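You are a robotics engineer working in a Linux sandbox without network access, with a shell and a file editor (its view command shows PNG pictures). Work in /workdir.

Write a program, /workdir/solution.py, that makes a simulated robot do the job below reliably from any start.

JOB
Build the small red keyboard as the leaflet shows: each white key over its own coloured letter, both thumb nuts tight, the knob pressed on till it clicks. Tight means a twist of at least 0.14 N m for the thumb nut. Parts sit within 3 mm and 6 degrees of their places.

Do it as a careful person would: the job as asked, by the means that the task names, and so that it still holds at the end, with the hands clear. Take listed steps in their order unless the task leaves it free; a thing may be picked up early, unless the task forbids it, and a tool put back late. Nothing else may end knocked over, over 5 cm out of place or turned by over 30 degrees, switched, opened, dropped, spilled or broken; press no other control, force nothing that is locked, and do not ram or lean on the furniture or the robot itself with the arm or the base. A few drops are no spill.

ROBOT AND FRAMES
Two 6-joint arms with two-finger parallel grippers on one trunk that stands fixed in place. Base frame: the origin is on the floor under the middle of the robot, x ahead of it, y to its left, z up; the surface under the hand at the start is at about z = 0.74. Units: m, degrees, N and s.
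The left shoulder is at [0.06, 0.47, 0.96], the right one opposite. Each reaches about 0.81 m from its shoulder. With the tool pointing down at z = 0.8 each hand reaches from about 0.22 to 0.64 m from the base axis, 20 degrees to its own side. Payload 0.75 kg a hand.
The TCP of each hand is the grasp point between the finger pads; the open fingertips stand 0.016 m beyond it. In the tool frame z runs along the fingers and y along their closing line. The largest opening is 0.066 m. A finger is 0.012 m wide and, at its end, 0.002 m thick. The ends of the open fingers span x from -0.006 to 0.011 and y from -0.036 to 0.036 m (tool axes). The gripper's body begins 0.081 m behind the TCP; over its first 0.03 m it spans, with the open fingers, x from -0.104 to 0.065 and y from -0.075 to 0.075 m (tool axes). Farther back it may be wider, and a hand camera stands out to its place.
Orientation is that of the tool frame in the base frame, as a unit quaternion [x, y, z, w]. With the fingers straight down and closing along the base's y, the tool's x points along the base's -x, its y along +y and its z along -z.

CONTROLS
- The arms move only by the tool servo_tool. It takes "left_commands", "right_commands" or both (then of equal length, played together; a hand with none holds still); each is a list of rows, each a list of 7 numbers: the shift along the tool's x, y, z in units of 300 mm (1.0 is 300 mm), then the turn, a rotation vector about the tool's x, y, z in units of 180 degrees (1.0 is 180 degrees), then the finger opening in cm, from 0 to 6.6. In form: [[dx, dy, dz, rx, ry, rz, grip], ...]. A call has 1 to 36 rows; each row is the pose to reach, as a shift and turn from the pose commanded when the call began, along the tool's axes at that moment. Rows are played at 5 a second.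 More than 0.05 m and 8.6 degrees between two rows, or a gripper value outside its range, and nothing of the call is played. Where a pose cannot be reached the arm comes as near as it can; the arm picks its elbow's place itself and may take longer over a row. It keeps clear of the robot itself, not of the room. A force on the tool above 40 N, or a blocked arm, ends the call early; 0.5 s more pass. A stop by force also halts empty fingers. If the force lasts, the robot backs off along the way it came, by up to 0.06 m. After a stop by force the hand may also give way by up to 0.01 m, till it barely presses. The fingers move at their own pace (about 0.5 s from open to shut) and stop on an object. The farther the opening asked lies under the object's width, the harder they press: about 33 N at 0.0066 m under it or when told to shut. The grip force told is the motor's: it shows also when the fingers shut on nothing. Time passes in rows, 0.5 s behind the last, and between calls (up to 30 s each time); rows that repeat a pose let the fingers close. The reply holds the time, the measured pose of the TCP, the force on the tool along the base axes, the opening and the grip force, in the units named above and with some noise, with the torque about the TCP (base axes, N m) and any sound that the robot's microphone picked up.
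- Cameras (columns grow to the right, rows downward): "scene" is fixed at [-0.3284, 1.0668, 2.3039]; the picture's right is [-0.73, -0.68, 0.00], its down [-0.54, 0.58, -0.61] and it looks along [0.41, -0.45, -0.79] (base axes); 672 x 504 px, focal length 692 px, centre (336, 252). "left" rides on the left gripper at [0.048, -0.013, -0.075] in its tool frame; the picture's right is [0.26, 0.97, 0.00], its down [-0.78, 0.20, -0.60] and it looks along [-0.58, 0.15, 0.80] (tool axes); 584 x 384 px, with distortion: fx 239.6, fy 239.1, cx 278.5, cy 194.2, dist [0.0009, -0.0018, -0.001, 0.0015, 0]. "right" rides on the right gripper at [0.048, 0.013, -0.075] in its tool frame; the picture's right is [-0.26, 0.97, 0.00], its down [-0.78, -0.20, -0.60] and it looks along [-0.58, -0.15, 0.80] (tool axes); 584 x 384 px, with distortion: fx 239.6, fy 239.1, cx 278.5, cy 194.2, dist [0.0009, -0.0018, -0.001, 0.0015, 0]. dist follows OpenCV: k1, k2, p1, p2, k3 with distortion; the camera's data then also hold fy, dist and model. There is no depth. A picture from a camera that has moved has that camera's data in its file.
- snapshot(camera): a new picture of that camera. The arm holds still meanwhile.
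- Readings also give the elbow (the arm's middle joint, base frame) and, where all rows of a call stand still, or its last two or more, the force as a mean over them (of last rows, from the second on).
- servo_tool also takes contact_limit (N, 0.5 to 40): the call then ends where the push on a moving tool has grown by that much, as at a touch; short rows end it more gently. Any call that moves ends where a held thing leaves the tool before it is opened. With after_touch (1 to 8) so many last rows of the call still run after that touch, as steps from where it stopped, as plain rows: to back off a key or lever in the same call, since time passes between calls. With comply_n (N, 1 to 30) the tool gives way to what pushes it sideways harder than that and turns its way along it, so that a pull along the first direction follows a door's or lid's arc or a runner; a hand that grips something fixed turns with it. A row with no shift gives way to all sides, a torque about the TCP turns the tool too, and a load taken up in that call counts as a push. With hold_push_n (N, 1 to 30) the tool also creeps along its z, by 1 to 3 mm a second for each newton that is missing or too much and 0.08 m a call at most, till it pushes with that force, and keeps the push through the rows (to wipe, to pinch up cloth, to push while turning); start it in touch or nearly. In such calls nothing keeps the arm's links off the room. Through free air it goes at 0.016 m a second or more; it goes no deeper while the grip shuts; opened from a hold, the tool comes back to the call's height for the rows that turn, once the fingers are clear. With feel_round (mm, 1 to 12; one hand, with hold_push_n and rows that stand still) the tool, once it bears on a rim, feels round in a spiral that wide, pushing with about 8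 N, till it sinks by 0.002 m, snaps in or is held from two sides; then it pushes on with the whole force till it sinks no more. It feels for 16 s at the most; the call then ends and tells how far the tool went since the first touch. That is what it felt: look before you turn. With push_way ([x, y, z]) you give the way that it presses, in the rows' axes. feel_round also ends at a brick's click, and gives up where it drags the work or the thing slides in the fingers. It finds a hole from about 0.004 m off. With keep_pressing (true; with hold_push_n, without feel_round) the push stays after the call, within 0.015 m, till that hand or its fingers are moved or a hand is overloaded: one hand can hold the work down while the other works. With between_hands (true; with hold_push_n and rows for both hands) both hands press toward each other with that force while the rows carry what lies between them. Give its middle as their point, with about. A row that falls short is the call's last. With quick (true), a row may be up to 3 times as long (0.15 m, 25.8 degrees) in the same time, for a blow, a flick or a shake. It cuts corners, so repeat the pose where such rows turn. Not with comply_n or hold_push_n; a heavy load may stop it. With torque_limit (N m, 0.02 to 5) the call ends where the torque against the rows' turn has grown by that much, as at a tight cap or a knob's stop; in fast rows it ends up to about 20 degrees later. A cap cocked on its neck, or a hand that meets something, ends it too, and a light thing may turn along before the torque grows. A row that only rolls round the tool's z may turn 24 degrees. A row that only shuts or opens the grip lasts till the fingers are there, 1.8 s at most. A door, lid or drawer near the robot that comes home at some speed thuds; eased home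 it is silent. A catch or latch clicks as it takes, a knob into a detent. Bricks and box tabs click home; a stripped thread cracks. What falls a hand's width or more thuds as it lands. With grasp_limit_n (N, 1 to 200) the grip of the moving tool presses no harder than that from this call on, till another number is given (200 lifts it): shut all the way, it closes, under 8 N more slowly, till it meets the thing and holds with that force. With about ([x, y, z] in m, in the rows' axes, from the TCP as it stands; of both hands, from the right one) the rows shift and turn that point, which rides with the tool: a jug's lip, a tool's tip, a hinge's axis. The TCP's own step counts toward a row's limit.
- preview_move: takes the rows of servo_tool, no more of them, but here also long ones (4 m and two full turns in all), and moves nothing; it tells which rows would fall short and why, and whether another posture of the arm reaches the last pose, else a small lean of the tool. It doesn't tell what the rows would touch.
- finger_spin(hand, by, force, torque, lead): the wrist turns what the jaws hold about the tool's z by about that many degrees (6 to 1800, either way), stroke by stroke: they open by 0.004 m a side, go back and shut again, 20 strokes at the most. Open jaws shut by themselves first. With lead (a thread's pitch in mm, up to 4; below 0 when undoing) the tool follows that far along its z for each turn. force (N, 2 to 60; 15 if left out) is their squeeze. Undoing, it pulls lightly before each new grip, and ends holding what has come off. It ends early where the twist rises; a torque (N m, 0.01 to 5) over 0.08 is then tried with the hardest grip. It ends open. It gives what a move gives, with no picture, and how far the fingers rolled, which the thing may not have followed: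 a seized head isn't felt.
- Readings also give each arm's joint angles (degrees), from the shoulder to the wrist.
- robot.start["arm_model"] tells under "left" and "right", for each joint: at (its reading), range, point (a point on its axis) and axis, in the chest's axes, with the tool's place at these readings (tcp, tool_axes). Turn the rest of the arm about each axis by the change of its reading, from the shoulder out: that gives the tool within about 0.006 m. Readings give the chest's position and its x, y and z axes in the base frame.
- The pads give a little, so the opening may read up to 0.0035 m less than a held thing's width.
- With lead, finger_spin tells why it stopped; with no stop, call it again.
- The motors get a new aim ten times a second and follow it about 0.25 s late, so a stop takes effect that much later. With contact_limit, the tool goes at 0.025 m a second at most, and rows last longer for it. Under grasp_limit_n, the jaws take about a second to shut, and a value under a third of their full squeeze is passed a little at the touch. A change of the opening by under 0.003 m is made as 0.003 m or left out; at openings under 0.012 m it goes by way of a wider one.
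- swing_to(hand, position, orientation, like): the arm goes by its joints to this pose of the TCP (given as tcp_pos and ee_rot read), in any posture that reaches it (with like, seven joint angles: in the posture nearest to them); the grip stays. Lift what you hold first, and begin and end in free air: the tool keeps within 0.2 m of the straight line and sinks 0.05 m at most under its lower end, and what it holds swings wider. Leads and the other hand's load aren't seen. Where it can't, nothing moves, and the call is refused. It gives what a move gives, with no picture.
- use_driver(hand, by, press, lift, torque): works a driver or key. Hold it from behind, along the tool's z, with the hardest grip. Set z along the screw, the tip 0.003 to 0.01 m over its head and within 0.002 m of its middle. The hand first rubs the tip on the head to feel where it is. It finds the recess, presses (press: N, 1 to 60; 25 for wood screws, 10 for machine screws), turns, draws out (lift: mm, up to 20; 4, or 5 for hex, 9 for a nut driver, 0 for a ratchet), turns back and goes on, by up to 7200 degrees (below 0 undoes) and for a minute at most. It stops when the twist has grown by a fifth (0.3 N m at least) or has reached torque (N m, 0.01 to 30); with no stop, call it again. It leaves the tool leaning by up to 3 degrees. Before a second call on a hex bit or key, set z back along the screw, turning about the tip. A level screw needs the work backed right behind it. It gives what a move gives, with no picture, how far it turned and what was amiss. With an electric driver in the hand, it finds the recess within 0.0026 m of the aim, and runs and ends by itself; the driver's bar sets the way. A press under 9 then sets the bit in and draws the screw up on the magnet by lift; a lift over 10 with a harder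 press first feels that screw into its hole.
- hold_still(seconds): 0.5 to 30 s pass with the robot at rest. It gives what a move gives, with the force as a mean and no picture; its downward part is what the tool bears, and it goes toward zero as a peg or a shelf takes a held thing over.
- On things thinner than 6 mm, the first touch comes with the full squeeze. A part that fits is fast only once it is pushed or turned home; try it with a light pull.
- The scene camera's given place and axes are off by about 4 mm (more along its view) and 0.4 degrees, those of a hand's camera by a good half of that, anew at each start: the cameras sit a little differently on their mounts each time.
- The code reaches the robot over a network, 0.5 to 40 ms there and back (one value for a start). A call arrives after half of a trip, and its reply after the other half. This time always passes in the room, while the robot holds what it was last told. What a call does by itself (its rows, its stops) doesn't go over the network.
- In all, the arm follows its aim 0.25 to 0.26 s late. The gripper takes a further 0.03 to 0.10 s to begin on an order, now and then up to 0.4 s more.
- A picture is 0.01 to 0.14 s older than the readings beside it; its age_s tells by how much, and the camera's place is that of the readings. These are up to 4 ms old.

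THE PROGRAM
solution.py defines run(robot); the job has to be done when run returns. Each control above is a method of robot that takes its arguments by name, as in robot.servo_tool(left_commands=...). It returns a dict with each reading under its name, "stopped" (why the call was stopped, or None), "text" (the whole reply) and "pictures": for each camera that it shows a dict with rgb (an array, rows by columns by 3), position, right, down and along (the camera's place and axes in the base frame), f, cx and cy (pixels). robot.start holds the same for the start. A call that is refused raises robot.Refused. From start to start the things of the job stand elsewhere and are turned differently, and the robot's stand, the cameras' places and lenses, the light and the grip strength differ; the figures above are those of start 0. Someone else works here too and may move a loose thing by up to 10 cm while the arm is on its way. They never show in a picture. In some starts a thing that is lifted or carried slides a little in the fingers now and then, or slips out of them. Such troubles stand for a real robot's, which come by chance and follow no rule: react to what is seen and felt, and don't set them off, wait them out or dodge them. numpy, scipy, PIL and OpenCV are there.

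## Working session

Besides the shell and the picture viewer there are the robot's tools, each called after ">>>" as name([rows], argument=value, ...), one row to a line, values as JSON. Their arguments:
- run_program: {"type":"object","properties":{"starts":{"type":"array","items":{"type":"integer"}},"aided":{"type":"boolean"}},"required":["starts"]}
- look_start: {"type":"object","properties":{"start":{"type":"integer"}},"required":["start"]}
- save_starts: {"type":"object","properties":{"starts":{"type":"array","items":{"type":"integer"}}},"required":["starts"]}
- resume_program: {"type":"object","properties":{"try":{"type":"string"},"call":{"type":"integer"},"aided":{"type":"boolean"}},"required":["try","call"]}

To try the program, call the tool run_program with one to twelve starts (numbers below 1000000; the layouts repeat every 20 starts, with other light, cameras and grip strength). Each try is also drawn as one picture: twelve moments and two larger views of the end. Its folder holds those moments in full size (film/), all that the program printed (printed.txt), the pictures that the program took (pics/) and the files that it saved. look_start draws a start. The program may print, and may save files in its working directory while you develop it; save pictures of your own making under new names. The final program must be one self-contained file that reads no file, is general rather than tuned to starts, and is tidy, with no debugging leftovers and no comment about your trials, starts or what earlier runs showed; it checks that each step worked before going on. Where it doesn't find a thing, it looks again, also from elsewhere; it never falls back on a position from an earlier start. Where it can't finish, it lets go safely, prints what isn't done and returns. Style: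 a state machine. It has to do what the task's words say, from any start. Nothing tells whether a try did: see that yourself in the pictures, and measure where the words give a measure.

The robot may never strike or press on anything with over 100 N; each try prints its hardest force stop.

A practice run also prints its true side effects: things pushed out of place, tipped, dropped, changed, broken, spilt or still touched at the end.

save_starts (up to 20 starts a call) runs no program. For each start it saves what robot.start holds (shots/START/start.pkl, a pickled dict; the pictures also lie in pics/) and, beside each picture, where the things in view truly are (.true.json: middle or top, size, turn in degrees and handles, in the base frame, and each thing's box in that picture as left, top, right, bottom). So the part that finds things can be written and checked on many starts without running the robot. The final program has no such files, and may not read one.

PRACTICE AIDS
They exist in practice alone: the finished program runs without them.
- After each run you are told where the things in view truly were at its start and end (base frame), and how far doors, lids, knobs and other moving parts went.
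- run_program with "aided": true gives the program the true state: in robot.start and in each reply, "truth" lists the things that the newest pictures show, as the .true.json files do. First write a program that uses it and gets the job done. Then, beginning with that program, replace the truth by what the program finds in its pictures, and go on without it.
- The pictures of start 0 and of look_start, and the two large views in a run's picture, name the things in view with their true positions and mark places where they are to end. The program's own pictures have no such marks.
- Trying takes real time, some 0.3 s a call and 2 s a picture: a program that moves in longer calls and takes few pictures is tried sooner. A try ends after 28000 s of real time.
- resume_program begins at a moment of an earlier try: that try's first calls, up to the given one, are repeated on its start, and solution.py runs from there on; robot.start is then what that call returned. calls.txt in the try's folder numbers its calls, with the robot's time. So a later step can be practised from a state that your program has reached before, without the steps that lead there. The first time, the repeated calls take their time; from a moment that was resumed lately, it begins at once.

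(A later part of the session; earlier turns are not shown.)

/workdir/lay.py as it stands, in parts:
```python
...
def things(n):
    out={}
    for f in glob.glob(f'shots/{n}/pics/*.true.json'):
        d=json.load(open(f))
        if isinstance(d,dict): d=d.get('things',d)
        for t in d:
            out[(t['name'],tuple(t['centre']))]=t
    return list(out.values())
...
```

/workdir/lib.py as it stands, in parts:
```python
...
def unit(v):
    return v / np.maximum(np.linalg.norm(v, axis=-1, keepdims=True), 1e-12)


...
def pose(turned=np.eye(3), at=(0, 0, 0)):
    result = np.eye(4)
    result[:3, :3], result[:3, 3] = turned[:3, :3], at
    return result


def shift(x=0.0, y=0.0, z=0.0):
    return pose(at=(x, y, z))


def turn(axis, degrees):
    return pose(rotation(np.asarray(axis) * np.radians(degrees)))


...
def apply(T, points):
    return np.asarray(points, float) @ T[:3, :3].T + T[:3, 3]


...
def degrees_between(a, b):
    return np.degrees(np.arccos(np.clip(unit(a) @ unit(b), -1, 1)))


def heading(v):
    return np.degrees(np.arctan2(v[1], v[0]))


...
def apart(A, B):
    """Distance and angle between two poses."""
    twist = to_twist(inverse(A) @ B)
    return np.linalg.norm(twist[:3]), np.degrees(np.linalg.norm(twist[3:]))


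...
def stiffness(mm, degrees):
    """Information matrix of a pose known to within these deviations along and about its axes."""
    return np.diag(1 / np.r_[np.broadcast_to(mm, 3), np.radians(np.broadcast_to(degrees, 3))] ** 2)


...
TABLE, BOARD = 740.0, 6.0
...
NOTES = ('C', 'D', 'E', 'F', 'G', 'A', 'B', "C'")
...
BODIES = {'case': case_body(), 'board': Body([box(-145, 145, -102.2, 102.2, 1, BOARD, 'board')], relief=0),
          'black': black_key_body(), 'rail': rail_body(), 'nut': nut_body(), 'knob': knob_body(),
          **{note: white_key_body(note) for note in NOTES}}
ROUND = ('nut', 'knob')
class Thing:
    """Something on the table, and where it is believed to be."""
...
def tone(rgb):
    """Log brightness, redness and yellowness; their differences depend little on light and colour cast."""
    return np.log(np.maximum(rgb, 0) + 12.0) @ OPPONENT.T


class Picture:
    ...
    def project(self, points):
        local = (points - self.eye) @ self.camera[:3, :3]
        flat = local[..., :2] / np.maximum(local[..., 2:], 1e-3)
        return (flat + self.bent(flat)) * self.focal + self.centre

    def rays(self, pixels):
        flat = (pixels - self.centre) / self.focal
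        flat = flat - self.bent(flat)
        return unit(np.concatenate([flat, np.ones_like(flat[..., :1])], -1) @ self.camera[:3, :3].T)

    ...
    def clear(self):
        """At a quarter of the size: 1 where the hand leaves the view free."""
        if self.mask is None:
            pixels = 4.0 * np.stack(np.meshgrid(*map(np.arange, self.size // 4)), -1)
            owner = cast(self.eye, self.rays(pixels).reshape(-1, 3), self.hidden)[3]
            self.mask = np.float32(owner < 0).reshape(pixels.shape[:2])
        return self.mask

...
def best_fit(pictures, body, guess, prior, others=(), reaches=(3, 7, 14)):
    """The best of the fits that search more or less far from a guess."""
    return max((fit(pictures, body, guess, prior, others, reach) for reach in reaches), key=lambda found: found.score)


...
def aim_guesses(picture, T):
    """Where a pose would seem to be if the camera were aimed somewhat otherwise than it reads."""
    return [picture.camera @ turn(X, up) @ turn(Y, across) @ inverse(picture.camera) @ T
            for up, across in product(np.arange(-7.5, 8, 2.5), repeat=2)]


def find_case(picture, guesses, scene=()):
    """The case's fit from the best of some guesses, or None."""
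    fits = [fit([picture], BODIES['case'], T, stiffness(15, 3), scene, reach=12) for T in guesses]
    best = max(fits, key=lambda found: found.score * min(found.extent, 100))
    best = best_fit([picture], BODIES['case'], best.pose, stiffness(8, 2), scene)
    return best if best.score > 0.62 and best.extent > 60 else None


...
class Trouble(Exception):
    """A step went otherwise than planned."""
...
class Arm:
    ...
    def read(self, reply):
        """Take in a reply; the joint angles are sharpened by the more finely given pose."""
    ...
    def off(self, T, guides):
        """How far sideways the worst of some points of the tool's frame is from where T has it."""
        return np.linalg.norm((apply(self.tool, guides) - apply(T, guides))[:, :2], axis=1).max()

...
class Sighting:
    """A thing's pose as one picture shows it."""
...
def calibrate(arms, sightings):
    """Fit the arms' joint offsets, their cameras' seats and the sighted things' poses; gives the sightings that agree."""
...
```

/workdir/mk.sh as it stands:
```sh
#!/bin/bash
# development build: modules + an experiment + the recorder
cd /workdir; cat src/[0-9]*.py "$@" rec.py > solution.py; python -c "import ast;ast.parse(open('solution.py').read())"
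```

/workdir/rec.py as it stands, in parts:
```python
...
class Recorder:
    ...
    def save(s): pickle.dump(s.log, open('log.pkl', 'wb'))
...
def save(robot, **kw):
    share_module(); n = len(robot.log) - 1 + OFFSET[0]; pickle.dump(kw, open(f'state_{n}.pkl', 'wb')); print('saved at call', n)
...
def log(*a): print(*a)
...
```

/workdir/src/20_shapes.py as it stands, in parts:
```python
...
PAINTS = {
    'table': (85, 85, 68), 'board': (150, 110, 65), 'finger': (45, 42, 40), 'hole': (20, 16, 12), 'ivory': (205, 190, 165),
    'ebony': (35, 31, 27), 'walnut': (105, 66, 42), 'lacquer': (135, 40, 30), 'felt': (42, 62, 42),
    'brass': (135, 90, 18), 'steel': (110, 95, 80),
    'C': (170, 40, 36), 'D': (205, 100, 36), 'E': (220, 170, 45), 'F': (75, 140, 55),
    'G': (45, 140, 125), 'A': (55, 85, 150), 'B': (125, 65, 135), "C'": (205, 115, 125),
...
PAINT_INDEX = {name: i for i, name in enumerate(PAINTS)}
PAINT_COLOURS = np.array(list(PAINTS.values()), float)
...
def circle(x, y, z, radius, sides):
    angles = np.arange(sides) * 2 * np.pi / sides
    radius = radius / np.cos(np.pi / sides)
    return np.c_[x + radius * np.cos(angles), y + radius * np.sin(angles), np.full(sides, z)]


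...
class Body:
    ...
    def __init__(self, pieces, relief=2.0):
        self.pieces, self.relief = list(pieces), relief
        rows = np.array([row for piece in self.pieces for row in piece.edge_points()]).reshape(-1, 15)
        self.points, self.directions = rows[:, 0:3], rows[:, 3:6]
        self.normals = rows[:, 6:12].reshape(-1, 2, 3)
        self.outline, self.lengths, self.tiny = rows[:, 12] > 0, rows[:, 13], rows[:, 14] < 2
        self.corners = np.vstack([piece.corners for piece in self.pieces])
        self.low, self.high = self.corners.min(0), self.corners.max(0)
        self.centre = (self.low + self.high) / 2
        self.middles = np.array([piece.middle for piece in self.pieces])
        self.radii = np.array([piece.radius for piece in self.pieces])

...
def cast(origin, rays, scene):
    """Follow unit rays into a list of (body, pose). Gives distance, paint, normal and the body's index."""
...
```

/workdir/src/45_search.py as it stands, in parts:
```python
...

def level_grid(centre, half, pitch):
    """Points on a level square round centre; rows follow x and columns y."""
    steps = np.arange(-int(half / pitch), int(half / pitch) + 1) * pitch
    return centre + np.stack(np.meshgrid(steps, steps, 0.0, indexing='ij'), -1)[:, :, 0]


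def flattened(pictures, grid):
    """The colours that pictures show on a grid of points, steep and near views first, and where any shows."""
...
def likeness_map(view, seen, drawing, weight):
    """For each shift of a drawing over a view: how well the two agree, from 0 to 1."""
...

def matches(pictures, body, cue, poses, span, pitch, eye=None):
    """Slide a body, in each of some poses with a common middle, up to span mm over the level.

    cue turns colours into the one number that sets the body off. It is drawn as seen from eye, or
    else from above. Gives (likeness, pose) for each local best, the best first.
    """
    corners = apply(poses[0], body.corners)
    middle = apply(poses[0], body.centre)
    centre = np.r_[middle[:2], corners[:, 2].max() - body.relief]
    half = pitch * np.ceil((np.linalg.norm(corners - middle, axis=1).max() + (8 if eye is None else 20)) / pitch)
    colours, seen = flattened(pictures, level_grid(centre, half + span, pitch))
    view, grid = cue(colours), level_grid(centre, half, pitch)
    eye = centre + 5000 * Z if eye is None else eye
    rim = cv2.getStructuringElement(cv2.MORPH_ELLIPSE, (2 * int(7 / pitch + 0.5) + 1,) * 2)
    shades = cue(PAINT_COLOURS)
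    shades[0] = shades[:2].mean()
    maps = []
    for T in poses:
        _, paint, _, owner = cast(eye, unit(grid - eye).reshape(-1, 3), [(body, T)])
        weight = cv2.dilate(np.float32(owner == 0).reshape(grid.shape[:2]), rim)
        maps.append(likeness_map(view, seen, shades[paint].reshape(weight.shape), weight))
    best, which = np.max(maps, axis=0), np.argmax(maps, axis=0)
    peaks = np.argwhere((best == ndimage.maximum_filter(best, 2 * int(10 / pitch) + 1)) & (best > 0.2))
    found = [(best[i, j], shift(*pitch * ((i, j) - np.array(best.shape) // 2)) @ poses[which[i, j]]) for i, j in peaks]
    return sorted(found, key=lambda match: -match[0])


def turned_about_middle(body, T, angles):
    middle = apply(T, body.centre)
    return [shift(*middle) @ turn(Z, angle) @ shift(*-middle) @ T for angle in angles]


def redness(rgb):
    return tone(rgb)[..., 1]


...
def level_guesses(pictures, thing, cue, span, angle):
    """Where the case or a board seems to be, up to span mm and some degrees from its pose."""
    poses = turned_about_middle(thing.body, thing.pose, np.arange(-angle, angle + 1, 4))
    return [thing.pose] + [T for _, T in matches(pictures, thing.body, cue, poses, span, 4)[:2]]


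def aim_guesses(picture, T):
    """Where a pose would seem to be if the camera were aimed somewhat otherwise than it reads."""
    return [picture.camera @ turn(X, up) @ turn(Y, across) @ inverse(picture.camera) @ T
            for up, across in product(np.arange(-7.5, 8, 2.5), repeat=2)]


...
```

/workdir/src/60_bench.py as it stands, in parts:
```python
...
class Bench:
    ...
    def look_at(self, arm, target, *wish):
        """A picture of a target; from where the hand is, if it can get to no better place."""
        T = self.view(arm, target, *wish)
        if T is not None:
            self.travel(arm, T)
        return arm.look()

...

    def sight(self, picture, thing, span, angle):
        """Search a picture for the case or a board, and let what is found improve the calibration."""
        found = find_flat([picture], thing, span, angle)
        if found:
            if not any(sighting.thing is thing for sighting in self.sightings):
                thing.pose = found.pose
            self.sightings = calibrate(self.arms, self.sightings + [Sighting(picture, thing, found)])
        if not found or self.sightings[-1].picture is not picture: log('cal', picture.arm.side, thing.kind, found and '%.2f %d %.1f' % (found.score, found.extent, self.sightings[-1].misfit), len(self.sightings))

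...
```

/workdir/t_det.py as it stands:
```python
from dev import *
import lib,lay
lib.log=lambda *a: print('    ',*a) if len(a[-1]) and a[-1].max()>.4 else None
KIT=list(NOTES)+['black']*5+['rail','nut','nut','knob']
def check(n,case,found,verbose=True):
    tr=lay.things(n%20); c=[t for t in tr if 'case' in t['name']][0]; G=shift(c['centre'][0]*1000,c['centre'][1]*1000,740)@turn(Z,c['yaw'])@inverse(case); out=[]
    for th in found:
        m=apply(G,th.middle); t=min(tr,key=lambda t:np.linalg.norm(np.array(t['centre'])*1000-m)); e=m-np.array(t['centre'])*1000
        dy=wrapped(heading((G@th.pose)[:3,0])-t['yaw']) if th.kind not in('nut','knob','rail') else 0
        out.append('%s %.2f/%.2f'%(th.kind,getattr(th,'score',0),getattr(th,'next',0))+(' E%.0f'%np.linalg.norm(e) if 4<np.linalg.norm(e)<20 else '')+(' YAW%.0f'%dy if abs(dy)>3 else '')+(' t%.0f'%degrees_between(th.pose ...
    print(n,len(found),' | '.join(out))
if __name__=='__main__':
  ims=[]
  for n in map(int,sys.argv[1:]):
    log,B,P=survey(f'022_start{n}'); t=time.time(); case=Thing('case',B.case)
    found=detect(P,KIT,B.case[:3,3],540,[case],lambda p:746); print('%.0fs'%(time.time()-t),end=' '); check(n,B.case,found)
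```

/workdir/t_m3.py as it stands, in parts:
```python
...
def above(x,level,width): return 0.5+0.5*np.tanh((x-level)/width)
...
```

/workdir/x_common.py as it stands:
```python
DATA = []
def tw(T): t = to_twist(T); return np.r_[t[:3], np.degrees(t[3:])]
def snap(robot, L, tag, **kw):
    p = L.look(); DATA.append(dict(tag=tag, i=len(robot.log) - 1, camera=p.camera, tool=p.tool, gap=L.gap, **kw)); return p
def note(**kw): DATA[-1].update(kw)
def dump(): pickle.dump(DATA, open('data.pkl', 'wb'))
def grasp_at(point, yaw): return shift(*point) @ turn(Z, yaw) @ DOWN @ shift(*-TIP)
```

View /workdir/v/a.png

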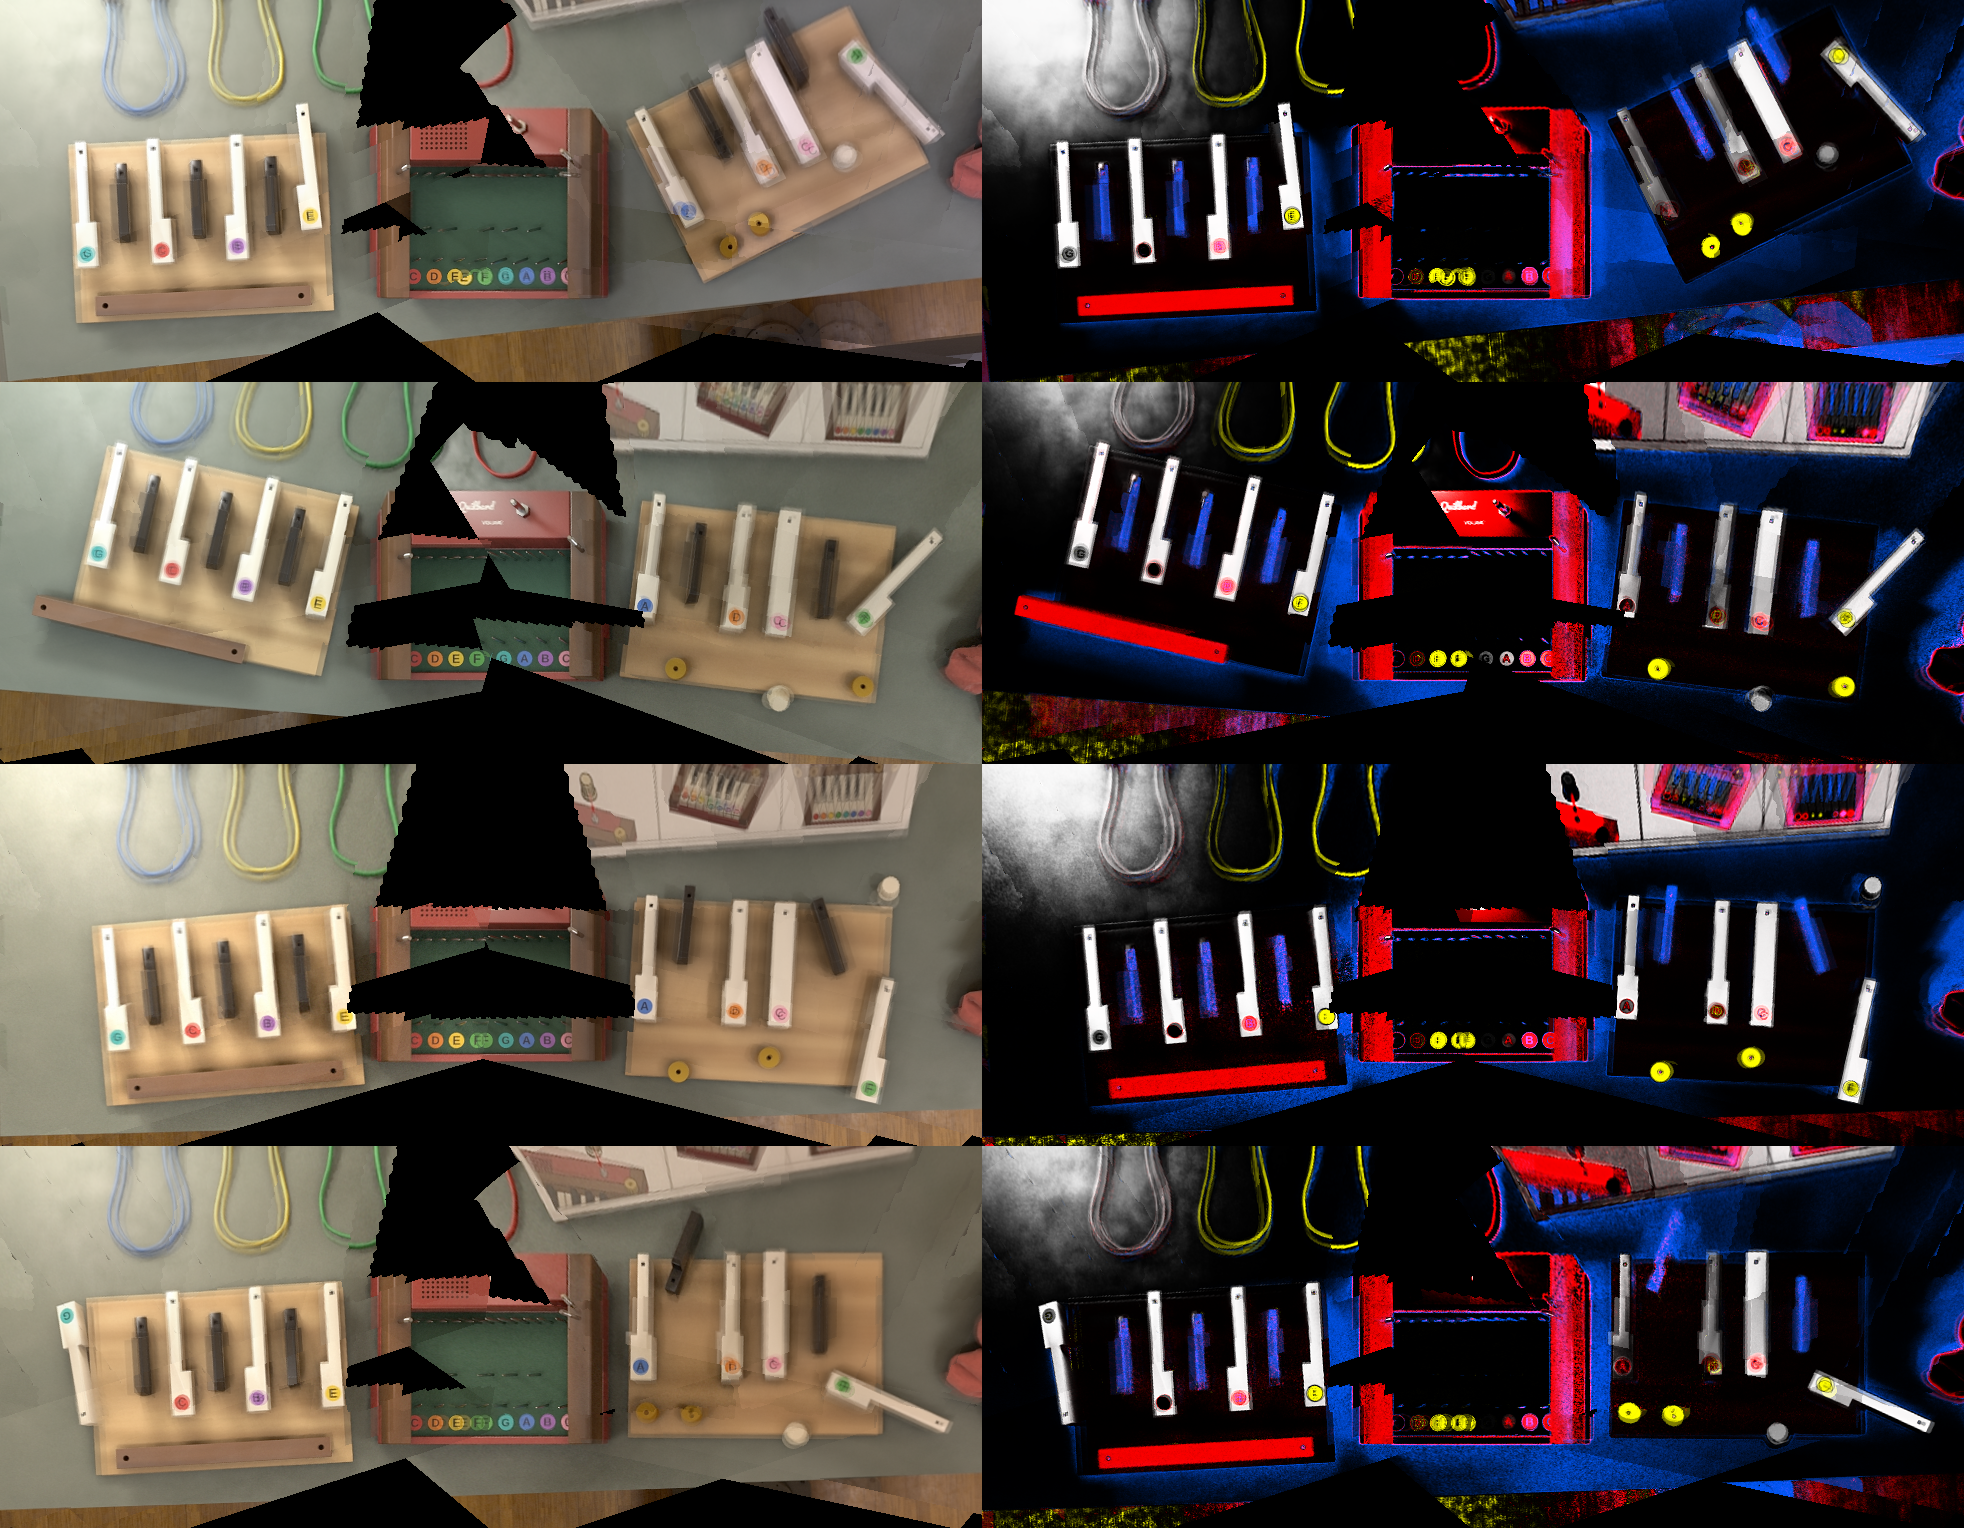

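```bash
cd /workdir; python - <<'E'
import re
s=open('src/45_search.py').read()
s=s.replace('''def matches(pictures, body, cue, poses, span, pitch, eye=None):
    """Slide a body, in each of some poses with a common middle, up to span mm over the level.

    cue turns colours into the one number that sets the body off. It is drawn as seen from eye, or
    else from above. Gives (likeness, pose) for each local best, the best first.
    """
    corners = apply(poses[0], body.corners)
    middle = apply(poses[0], body.centre)
    centre = np.r_[middle[:2], corners[:, 2].max() - body.relief]
    half = pitch * np.ceil((np.linalg.norm(corners - middle, axis=1).max() + (8 if eye is None else 20)) / pitch)
    colours, seen = flattened(pictures, level_grid(centre, half + span, pitch))
    view, grid = cue(colours), level_grid(centre, half, pitch)
    eye = centre + 5000 * Z if eye is None else eye
    rim = cv2.getStructuringElement(cv2.MORPH_ELLIPSE, (2 * int(7 / pitch + 0.5) + 1,) * 2)
    shades = cue(PAINT_COLOURS)
    shades[0] = shades[:2].mean()
    maps = []
    for T in poses:
        _, paint, _, owner = cast(eye, unit(grid - eye).reshape(-1, 3), [(body, T)])
        weight = cv2.dilate(np.float32(owner == 0).reshape(grid.shape[:2]), rim)
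        maps.append(likeness_map(view, seen, shades[paint].reshape(weight.shape), weight))
''','''def grown(mask, steps):
    return cv2.dilate(np.uint8(mask), cv2.getStructuringElement(cv2.MORPH_ELLIPSE, (2 * round(steps) + 1,) * 2)) > 0


def plan_view(grid, scene):
    """The paints of a scene, seen from far above a grid; 0 where there is nothing."""
    eye = grid.mean((0, 1)) + 1e5 * Z
    return cast(eye, unit(grid - eye).reshape(-1, 3), scene)[1].reshape(grid.shape[:2])


def matches(pictures, body, poses, span, pitch, ignored=()):
    """Slide a body, in each of some poses with a common middle, up to span mm over the level.

    Gives (likeness, pose) for each local best, the best first.
    """
    corners, middle, cue = apply(poses[0], body.corners), apply(poses[0], body.centre), CUES[body.paint][0]
    centre = np.r_[middle[:2], corners[:, 2].max() - body.relief]
    half = pitch * np.ceil((np.linalg.norm(corners - middle, axis=1).max() + 8) / pitch)
    grid = level_grid(centre, half + span, pitch)
    colours, seen = flattened(pictures, grid)
    view, seen = cue(colours), seen & ~grown(plan_view(grid, ignored) > 0, 3 / pitch)
    shades = cue(PAINT_COLOURS)
    shades[0] = shades[0] if body.paint == 'board' else shades[:2].mean()
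    maps = []
    for T in poses:
        paint = plan_view(level_grid(centre, half, pitch), [(body, T)])
        maps.append(likeness_map(view, seen, shades[paint], grown(paint > 0, 7 / pitch)))
''')
a=s.index('def redness'); b=s.index('def aim_guesses')
s=s[:a]+'''def level_guesses(pictures, thing, span, angle):
    """Where the case or a board seems to be, up to span mm and some degrees from its pose."""
    poses = turned_about_middle(thing.body, thing.pose, np.arange(-angle, angle + 1, 4))
    return [thing.pose] + [T for _, T in matches(pictures, thing.body, poses, span, 4)[:2]]


'''+s[b:]
s=s.replace('''def level_grid''','''def tone_cue(*weights):
    return lambda rgb: tone(rgb) @ weights


# For each paint: the number that sets it off from what lies round it, and by how much at the least.
CUES = {'ivory': (tone_cue(1, 0, -0.8), 0.3), 'ebony': (tone_cue(-1, 0, -0.3), 0.25), 'brass': (tone_cue(0, -1, 1), 0.3),
        'walnut': (tone_cue(0, 1, -0.45), 0.045), 'lacquer': (tone_cue(0, 1, 0), 0.2), 'board': (tone_cue(0, 1, 1), 0.2)}


def level_grid''',1)
open('src/45_search.py','w').write(s)
s=open('src/20_shapes.py').read()
s=s.replace("self.pieces, self.relief = list(pieces), relief","self.pieces, self.relief, self.paint = pieces, relief, pieces[0].paint")
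open('src/20_shapes.py','w').write(s)
E
cat > src/47_detect.py <<'E'
# ---------------------------------------------------------------------------
# Finding the loose parts.
# ---------------------------------------------------------------------------

FAMILIES = {'D': NOTES, 'rail': ('rail',), 'nut': ('nut',), 'knob': ('knob',), 'black': ('black',)}
LYING, LEANING = stiffness([6, 6, 2], [0.7, 0.7, 5]), stiffness(6, 6)
BELIEVABLE = 0.4


def best_views(pictures, body, T, count):
    """The pictures that show most of a body, and that from nearest."""
    def worth(picture):
        points = apply(T, body.points[::4])
        pixels = picture.project(points)
        showing = picture.inside(pixels) & (picture.colours(pixels[None] / 4, picture.clear())[0] > 0.5)
        return (showing / np.linalg.norm(points - picture.eye, axis=1) ** 2).sum()

    return sorted(pictures, key=worth, reverse=True)[:count]


def standing_out(pictures, body, T, scene):
    """From 0 to 1: how cleanly a body's paint parts from the ground along its outline."""
    (cue, least), own = CUES[body.paint], PAINT_INDEX[body.paint]
    shares, counts = [0.0], [1.0]
    for picture in pictures:
        corners = picture.project(apply(T, body.corners))
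        step = max(1.0, picture.focal[0] / np.linalg.norm(apply(T, body.centre) - picture.eye))
        low, high = (np.clip(end, 0, picture.size - 1) for end in (corners.min(0) - 6 * step, corners.max(0) + 6 * step))
        if (high - low).min() < 8 * step:
            continue
        pixels = np.stack(np.meshgrid(*(np.arange(a, b, step) for a, b in zip(low, high))), -1)
        hits = cast(picture.eye, picture.rays(pixels).reshape(-1, 3), [(body, T)] + list(scene) + picture.hidden)
        paint, rising, owner = (a.reshape(pixels.shape[:2]) for a in (hits[1], hits[2][:, 2], hits[3]))
        inside = ~grown((owner != 0) | (paint != own), 1) & ((rising > 0.5) | (body.paint != 'ivory'))
        rim = grown(owner == 0, 5) & ~grown((owner == 0) | (paint == own) | (paint == PAINT_INDEX['finger']), 1)
        if min(inside.sum(), rim.sum()) > 20:
            values = cue(picture.colours(pixels))
            inner, outer = np.median(values[inside]), np.median(values[rim])
            level = inner - 0.5 * np.clip(inner - outer, least, 2 * least)
            shares.append(max(0.0, (values[inside] > level).mean() + (values[rim] < level).mean() - 1))
            counts.append(inside.sum())
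    return np.average(shares, weights=counts)


def hue_agreement(pictures, kind, T, scene):
    """From 0 to 1: how well a white key's disc has its note's hue."""
    if kind not in NOTES:
        return 1.0
    points = apply(T, np.vstack([circle(0, -53.5, 20.1, 6.2, 12), circle(0, -32, 20.1, 6.2, 12)]))
    contrasts = []
    for picture in pictures:
        pixels, sight = picture.project(points), points - picture.eye
        free = cast(picture.eye, unit(sight), list(scene) + picture.hidden)[0] > np.linalg.norm(sight, axis=1) - 2
        free = (free & picture.inside(pixels) & (unit(sight) @ T[:3, 2] < -0.25)).reshape(2, -1)
        if free.sum(1).min() > 4:
            disc, ivory = tone(picture.colours(pixels.reshape(2, -1, 2)))[..., 1:]
            contrasts.append(np.median(disc[free[0]], axis=0) - np.median(ivory[free[1]], axis=0))
    if not contrasts:
        return 0.85
    seen, expected = np.mean(contrasts, axis=0), (tone(np.array(PAINTS[kind])) - tone(np.array(PAINTS['ivory'])))[1:]
    return np.exp(-(degrees_between(seen, expected) / 70) ** 2) * min(1, np.linalg.norm(seen) / 0.08)


def fit_part(pictures, kind, guess, scene, prior, reaches=(9,)):
    """Fit a part in the best pictures; its score allows for its colours too."""
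    body = BODIES[kind]
    pictures = best_views(pictures, body, guess, 3)
    found = best_fit(pictures, body, guess, prior, scene, reaches)
    found.parts = (found.score, standing_out(pictures, body, found.pose, scene), hue_agreement(pictures, kind, found.pose, scene))
    found.score *= (standing_out(pictures, body, found.pose, scene) * hue_agreement(pictures, kind, found.pose, scene)
                    * min(1, found.extent / 12))
    return found


def resting(kind, xy, height, turned):
    """The pose in which a part, so turned, has its middle over a point and its lowest corner at a height."""
    body = BODIES[kind]
    T = turned @ shift(*-body.centre)
    return shift(*xy, height - apply(T, body.corners)[:, 2].min()) @ T


def attitudes(kind, yaw, toppled):
    """The ways in which a part whose outline points along yaw may lie."""
    if kind in ROUND:
        return [turn(Z, a) @ turn(Y, 90) for a in range(0, 360, 30)] + [turn(Y, 180)] if toppled else [np.eye(4)]
    return [turn(Z, yaw + a) @ turn(Y, b) for a in (0, 180) for b in ((90, -90, 180) if toppled else (0,))]


def outlines(pictures, sample, centre, span, known, count):
    """The places round a point that look most like a sample part from above."""
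    angles = (0,) if sample in ROUND else range(0, 360 if sample in NOTES else 180, 6)
    poses = [resting(sample, centre[:2], TABLE + BOARD, turn(Z, angle)) for angle in angles]
    found = []
    for likeness, T in matches(pictures, BODIES[sample], poses, span, 2, [(thing.body, thing.pose) for thing in known]):
        rough = Thing(sample, T)
        if len(found) < count and likeness > 0.3 and not any(map(rough.overlaps, known + found)):
            found.append(rough); rough.likeness = likeness
    return found


def detect(areas, wanted, known, ground):
    """Search areas (pictures, centre, span) for some kinds of parts beside the known things."""
    wanted, found = list(wanted), []
    for toppled, (sample, kinds) in product((False, True), FAMILIES.items()):
        count, scene, options = sum(kind in kinds for kind in wanted), [(t.body, t.pose) for t in known + found], []
        for pictures, centre, span in areas if count else ():
            for rough in outlines(pictures, sample, centre, span, known + found, count + 2):
                for kind in set(kinds) & set(wanted):
                    for turned in attitudes(kind, heading(rough.pose[:3, 0]), toppled):
                        guess = resting(kind, rough.middle[:2], ground(rough.middle), turned)
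                        if hue_agreement(pictures, kind, guess, scene) > 0.3:
                            option = fit_part(pictures, kind, guess, scene, LYING)
                            leaning = fit_part(pictures, kind, option.pose, scene, LEANING) if option.score > 0.15 else option
                            options.append((leaning if leaning.score > option.score + 0.05 else option, kind)); options[-1][0].likeness = rough.likeness
        for option, kind in sorted(options, key=lambda option: -option[0].score):
            thing = Thing(kind, option.pose)
            if option.score > BELIEVABLE and kind in wanted and not any(map(thing.overlaps, known + found)):
                wanted.remove(kind)
                found.append(thing)
                thing.score, thing.parts = option.score, option.parts
                thing.next = max([o.score for o, k in options if o is not option and (k != kind or kind == 'black' and apart(o.pose, option.pose)[1] > 90) and np.linalg.norm(o.pose[:3, 3] - option.pose[:3, 3]) < 30], default=0)
        log(toppled, sample, 'rest', np.array(sorted([(o.score, *o.parts, o.likeness) for o, k in options if not any(map(Thing(k, o.pose).overlaps, found))])[-1:]).ravel())
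    return found
E
python - <<'E'
s=open('/workdir/t_det.py').read()
s=s.replace("if len(a[-1]) and a[-1].max()>.4 else None","if len(a[-1]) and a[-1][0]>.2 else None")
s=s.replace("found=detect(P,KIT,B.case[:3,3],540,[case],lambda p:746)","found=detect([([p for p in P if p.side==sd],apply(B.case,(x,0,0)),220) for sd,x in (('left',-320),('right',320))],KIT,[case],lambda p:746)")
open('/workdir/t_det.py','w').write(s)
E
export OMP_NUM_THREADS=1 OPENBLAS_NUM_THREADS=1; (python t_det.py 0 1 2 3 > /tmp/a.txt 2>&1 & sleep 1; python t_det.py 4 5 6 7 8 > /tmp/b.txt 2>&1; wait); cat /tmp/a.txt /tmp/b.txt
```

```text
     False D rest [0.23 0.37 0.62 1.   0.38]
     False rail rest [0.36 0.63 0.57 1.   0.45]
     False knob rest [0.26 0.48 0.55 1.   0.53]
     False black rest [0.43 0.54 0.81 1.   0.45]
     True nut rest [0.37 0.67 0.56 1.   0.39]
32s 0 16 E 0.84/0.52 | D 0.81/0.52 | B 0.80/0.33 | F 0.79/0.28 | C 0.77/0.46 | C' 0.76/0.47 | G 0.75/0.51 | A 0.41/0.48 YAW180 | rail 0.72/0.00 | nut 0.85/0.00 | knob 0.74/0.00 | black 0.61/0.46 | black 0.59/0.44 t6 | black 0.58/0.40 t6 | black 0.55/0.54 | black 0.49/0.42
     False rail rest [0.34 0.66 0.51 1.   0.36]
     False nut rest [0.22 0.51 0.43 1.   0.32]
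     False knob rest [0.23 0.38 0.6  1.   0.42]
     False black rest [0.43 0.64 0.67 1.   0.52]
31s 1 17 E 0.85/0.56 | B 0.82/0.31 | C' 0.78/0.40 E8 | D 0.77/0.50 E8 | C 0.77/0.45 | F 0.77/0.30 E9 | G 0.69/0.48 | A 0.44/0.44 E9 | rail 0.47/0.00 | nut 0.53/0.00 | nut 0.41/0.00 E8 | knob 0.66/0.00 | black 0.62/0.60 E8 YAW178 t7 | black 0.58/0.39 E8 | black 0.58/0.53 E9 | black 0.50/0.40 | black 0.44/0.43 E9
     False rail rest [0.65 0.73 0.89 1.   0.42]
     False nut rest [0.27 0.59 0.47 1.   0.32]
     False knob rest [0.21 0.45 0.48 1.   0.44]
     False black rest [0.45 0.67 0.66 1.   0.65]
24s 2 17 E 0.85/0.50 | F 0.82/0.32 E5 | B 0.82/0.34 | C' 0.80/0.35 E5 | C 0.79/0.47 | D 0.79/0.49 E4 | A 0.76/0.56 | G 0.71/0.51 | rail 0.76/0.00 | nut 0.74/0.00 | nut 0.64/0.00 | knob 0.71/0.00 t20 | black 0.68/0.55 | black 0.60/0.45 | black 0.59/0.46 E4 | black 0.58/0.51 | black 0.55/0.47 YAW-82
     False D rest [0.32 0.52 0.74 0.85 0.4 ]
     False rail rest [0.4  0.74 0.55 1.   0.46]
     False knob rest [0.22 0.43 0.51 1.   0.49]
     False black rest [0.46 0.71 0.65 1.   0.34]
27s 3 17 E 0.84/0.50 | C' 0.82/0.48 E4 | D 0.82/0.52 | F 0.81/0.31 E5 | B 0.78/0.29 | C 0.75/0.44 | G 0.69/0.49 | A 0.43/0.45 | rail 0.60/0.00 | nut 0.82/0.00 t9 | nut 0.77/0.00 E4 | knob 0.74/0.00 | black 0.64/0.48 | black 0.60/0.54 | black 0.58/0.46 t6 | black 0.56/0.55 | black 0.53/0.45
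     False D rest [0.39 0.57 0.73 0.92 0.61]
     False rail rest [0.7  0.71 0.99 1.   0.74]
     False knob rest [0.23 0.48 0.48 1.   0.52]
     False black rest [0.39 0.61 0.65 1.   0.54]
     True D rest [0.29 0.55 0.61 0.85 0.59]
43s 4 15 D 0.85/0.53 | E 0.84/0.49 | C' 0.81/0.40 | F 0.79/0.35 | C 0.76/0.46 | G 0.75/0.46 | rail 0.72/0.00 | nut 0.79/0.00 | nut 0.63/0.00 | knob 0.72/0.00 | black 0.70/0.56 | black 0.69/0.57 | black 0.62/0.44 | black 0.54/0.43 | black 0.54/0.43
     False D rest [0.23 0.45 0.52 0.99 0.39]
     False rail rest [0.34 0.52 0.64 1.   0.52]
     False knob rest [0.28 0.53 0.53 1.   0.5 ]
     False black rest [0.39 0.65 0.6  1.   0.56]
     True rail rest [0.36 0.62 0.57 1.   0.52]
32s 5 16 C' 0.83/0.35 | A 0.83/0.58 | D 0.82/0.59 | F 0.80/0.32 | E 0.78/0.64 | C 0.78/0.40 | B 0.75/0.26 | G 0.69/0.49 E4 | nut 0.68/0.00 | nut 0.68/0.00 | knob 0.77/0.00 | black 0.70/0.60 | black 0.59/0.53 | black 0.58/0.43 t7 | black 0.51/0.42 | black 0.45/0.35
     False rail rest [0.2  0.38 0.53 1.   0.48]
     False knob rest [0.32 0.47 0.68 1.   0.48]
     False black rest [0.45 0.7  0.64 1.   0.59]
27s 6 17 E 0.84/0.56 | B 0.81/0.30 | G 0.77/0.60 t7 | C 0.73/0.42 | A 0.72/0.65 E8 | F 0.70/0.24 E7 | D 0.68/0.41 E7 | C' 0.62/0.33 E7 | rail 0.59/0.00 E11 t20 | nut 0.75/0.00 E7 | nut 0.71/0.00 | knob 0.65/0.00 | black 0.57/0.48 E7 | black 0.55/0.52 | black 0.55/0.50 | black 0.54/0.50 E5 | black 0.51/0.46 YAW43
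     False rail rest [0.35 0.52 0.67 1.   0.53]
     False nut rest [0.23 0.55 0.43 1.   0.35]
     False knob rest [0.25 0.42 0.6  1.   0.42]
     False black rest [0.31 0.58 0.53 1.   0.51]
     True black rest [0.35 0.59 0.59 1.   0.51]
28s 7 17 D 0.85/0.52 | C' 0.84/0.47 | B 0.83/0.30 | E 0.81/0.53 | F 0.80/0.35 | G 0.78/0.53 | C 0.78/0.44 | A 0.65/0.63 | rail 0.57/0.00 E10 t19 | nut 0.80/0.00 | nut 0.70/0.00 | knob 0.72/0.00 | black 0.66/0.54 E4 | black 0.61/0.56 | black 0.60/0.55 YAW180 | black 0.49/0.48 | black 0.45/0.13 YAW96 t161
     False D rest [0.31 0.45 0.8  0.86 0.57]
     False rail rest [0.34 0.69 0.49 1.   0.38]
     False nut rest [0.23 0.55 0.42 1.   0.33]
     False knob rest [0.35 0.59 0.59 1.   0.55]
     False black rest [0.46 0.76 0.61 1.   0.49]
     True D rest [0.37 0.54 0.8  0.85 0.57]
30s 8 16 E 0.84/0.53 | C' 0.81/0.40 t14 | B 0.78/0.30 | C 0.78/0.43 | G 0.73/0.52 | D 0.72/0.54 | A 0.69/0.47 | rail 0.63/0.00 | nut 0.80/0.00 | nut 0.60/0.00 E5 | knob 0.64/0.00 | black 0.71/0.54 | black 0.62/0.57 E4 | black 0.57/0.54 E6 | black 0.53/0.40 | black 0.47/0.46 E8
```

```bash
cd /workdir; python - <<'E'
s=open('src/60_bench.py').read()
a=s.index('    def sight(self')
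s=s[:a]+'''    def sight_case(self, picture):
        """Search a picture for the case, and let what is found improve the calibration."""
        first = not self.sightings
        found = None if first else find_case(picture, [self.case.pose], self.scene(self.case))
        found = found or find_case(picture, level_guesses([picture], self.case, *((200, 32) if first else (60, 8))))
        found = found or find_case(picture, aim_guesses(picture, self.case.pose))
        if found:
            self.case.pose = found.pose if first else self.case.pose
            self.sightings = calibrate(self.arms, self.sightings + [Sighting(picture, self.case, found)])
        if not found or self.sightings[-1].picture is not picture: log('cal', picture.arm.side, found and '%.2f %d' % (found.score, found.extent), len(self.sightings))

    def measure(self, arm, wishes):
        """Calibrate an arm on the case from several sides. Gives the pictures."""
        pictures = []
        for point, *wish in wishes:
            pictures.append(self.look_at(arm, apply(self.case.pose, (*point, 20)), *wish))
            self.sight_case(pictures[-1])
        if sum(one.picture.arm is arm for one in self.sightings) < 2:
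            raise Trouble(f'the {arm.side} camera does not make out the case')
        return pictures


'''
open('src/60_bench.py','w').write(s)
E
cat > x_survey.py <<'E'
LEFT_VIEWS = [((0, -20), 0, 5, 260), ((0, -20), 30, 15, 230), ((-20, 0), 65, 20, 200), ((0, -20), 0, 30, 190),
              ((0, -20), -20, -20, 190), ((20, 0), -80, -10, 200), ((0, 0), -60, 30, 190), ((-50, -40), 0, 0, 160), ((50, -40), 0, 0, 160)]
RIGHT_VIEWS = [((40, -20), 60, -20, 340), ((40, -20), 100, -20, 320), ((70, -30), 70, -40, 260), ((70, -30), 20, -10, 340)]
SURVEY = [(200, -70, 0), (200, 60, 0), (315, 70, 0), (430, 60, 0), (430, -70, 0), (315, -70, 0)]
def main(robot):
    B = Bench(robot); L, R = B.arms
    try:
        B.sight_case(L.picture(robot.start['pictures']['left']))
        C = B.measure(L, LEFT_VIEWS)
        P = [B.look_at(L, apply(B.case.pose, (-x, y, 15)), yaw, 10, 220) for x, y, yaw in SURVEY]
        C += B.measure(R, RIGHT_VIEWS)
        P += [B.look_at(R, apply(B.case.pose, (x, y, 15)), yaw, 10, 220) for x, y, yaw in SURVEY]
        E = [B.look_at(R, apply(B.case.pose, (300, 10, 15)), *w) for w in ((-60, 25, 200), (70, -20, 190), (150, 10, 200), (0, -20, 160))]
        print([np.degrees(a.offsets) for a in B.arms], np.array([s.misfit for s in B.sightings]).round(0))
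        save(robot, arms=B.arms, B=B, P=P, C=C, E=E)
    finally: dump()
E
./mk.sh x_common.py x_survey.py
```

```text
(no output)
```

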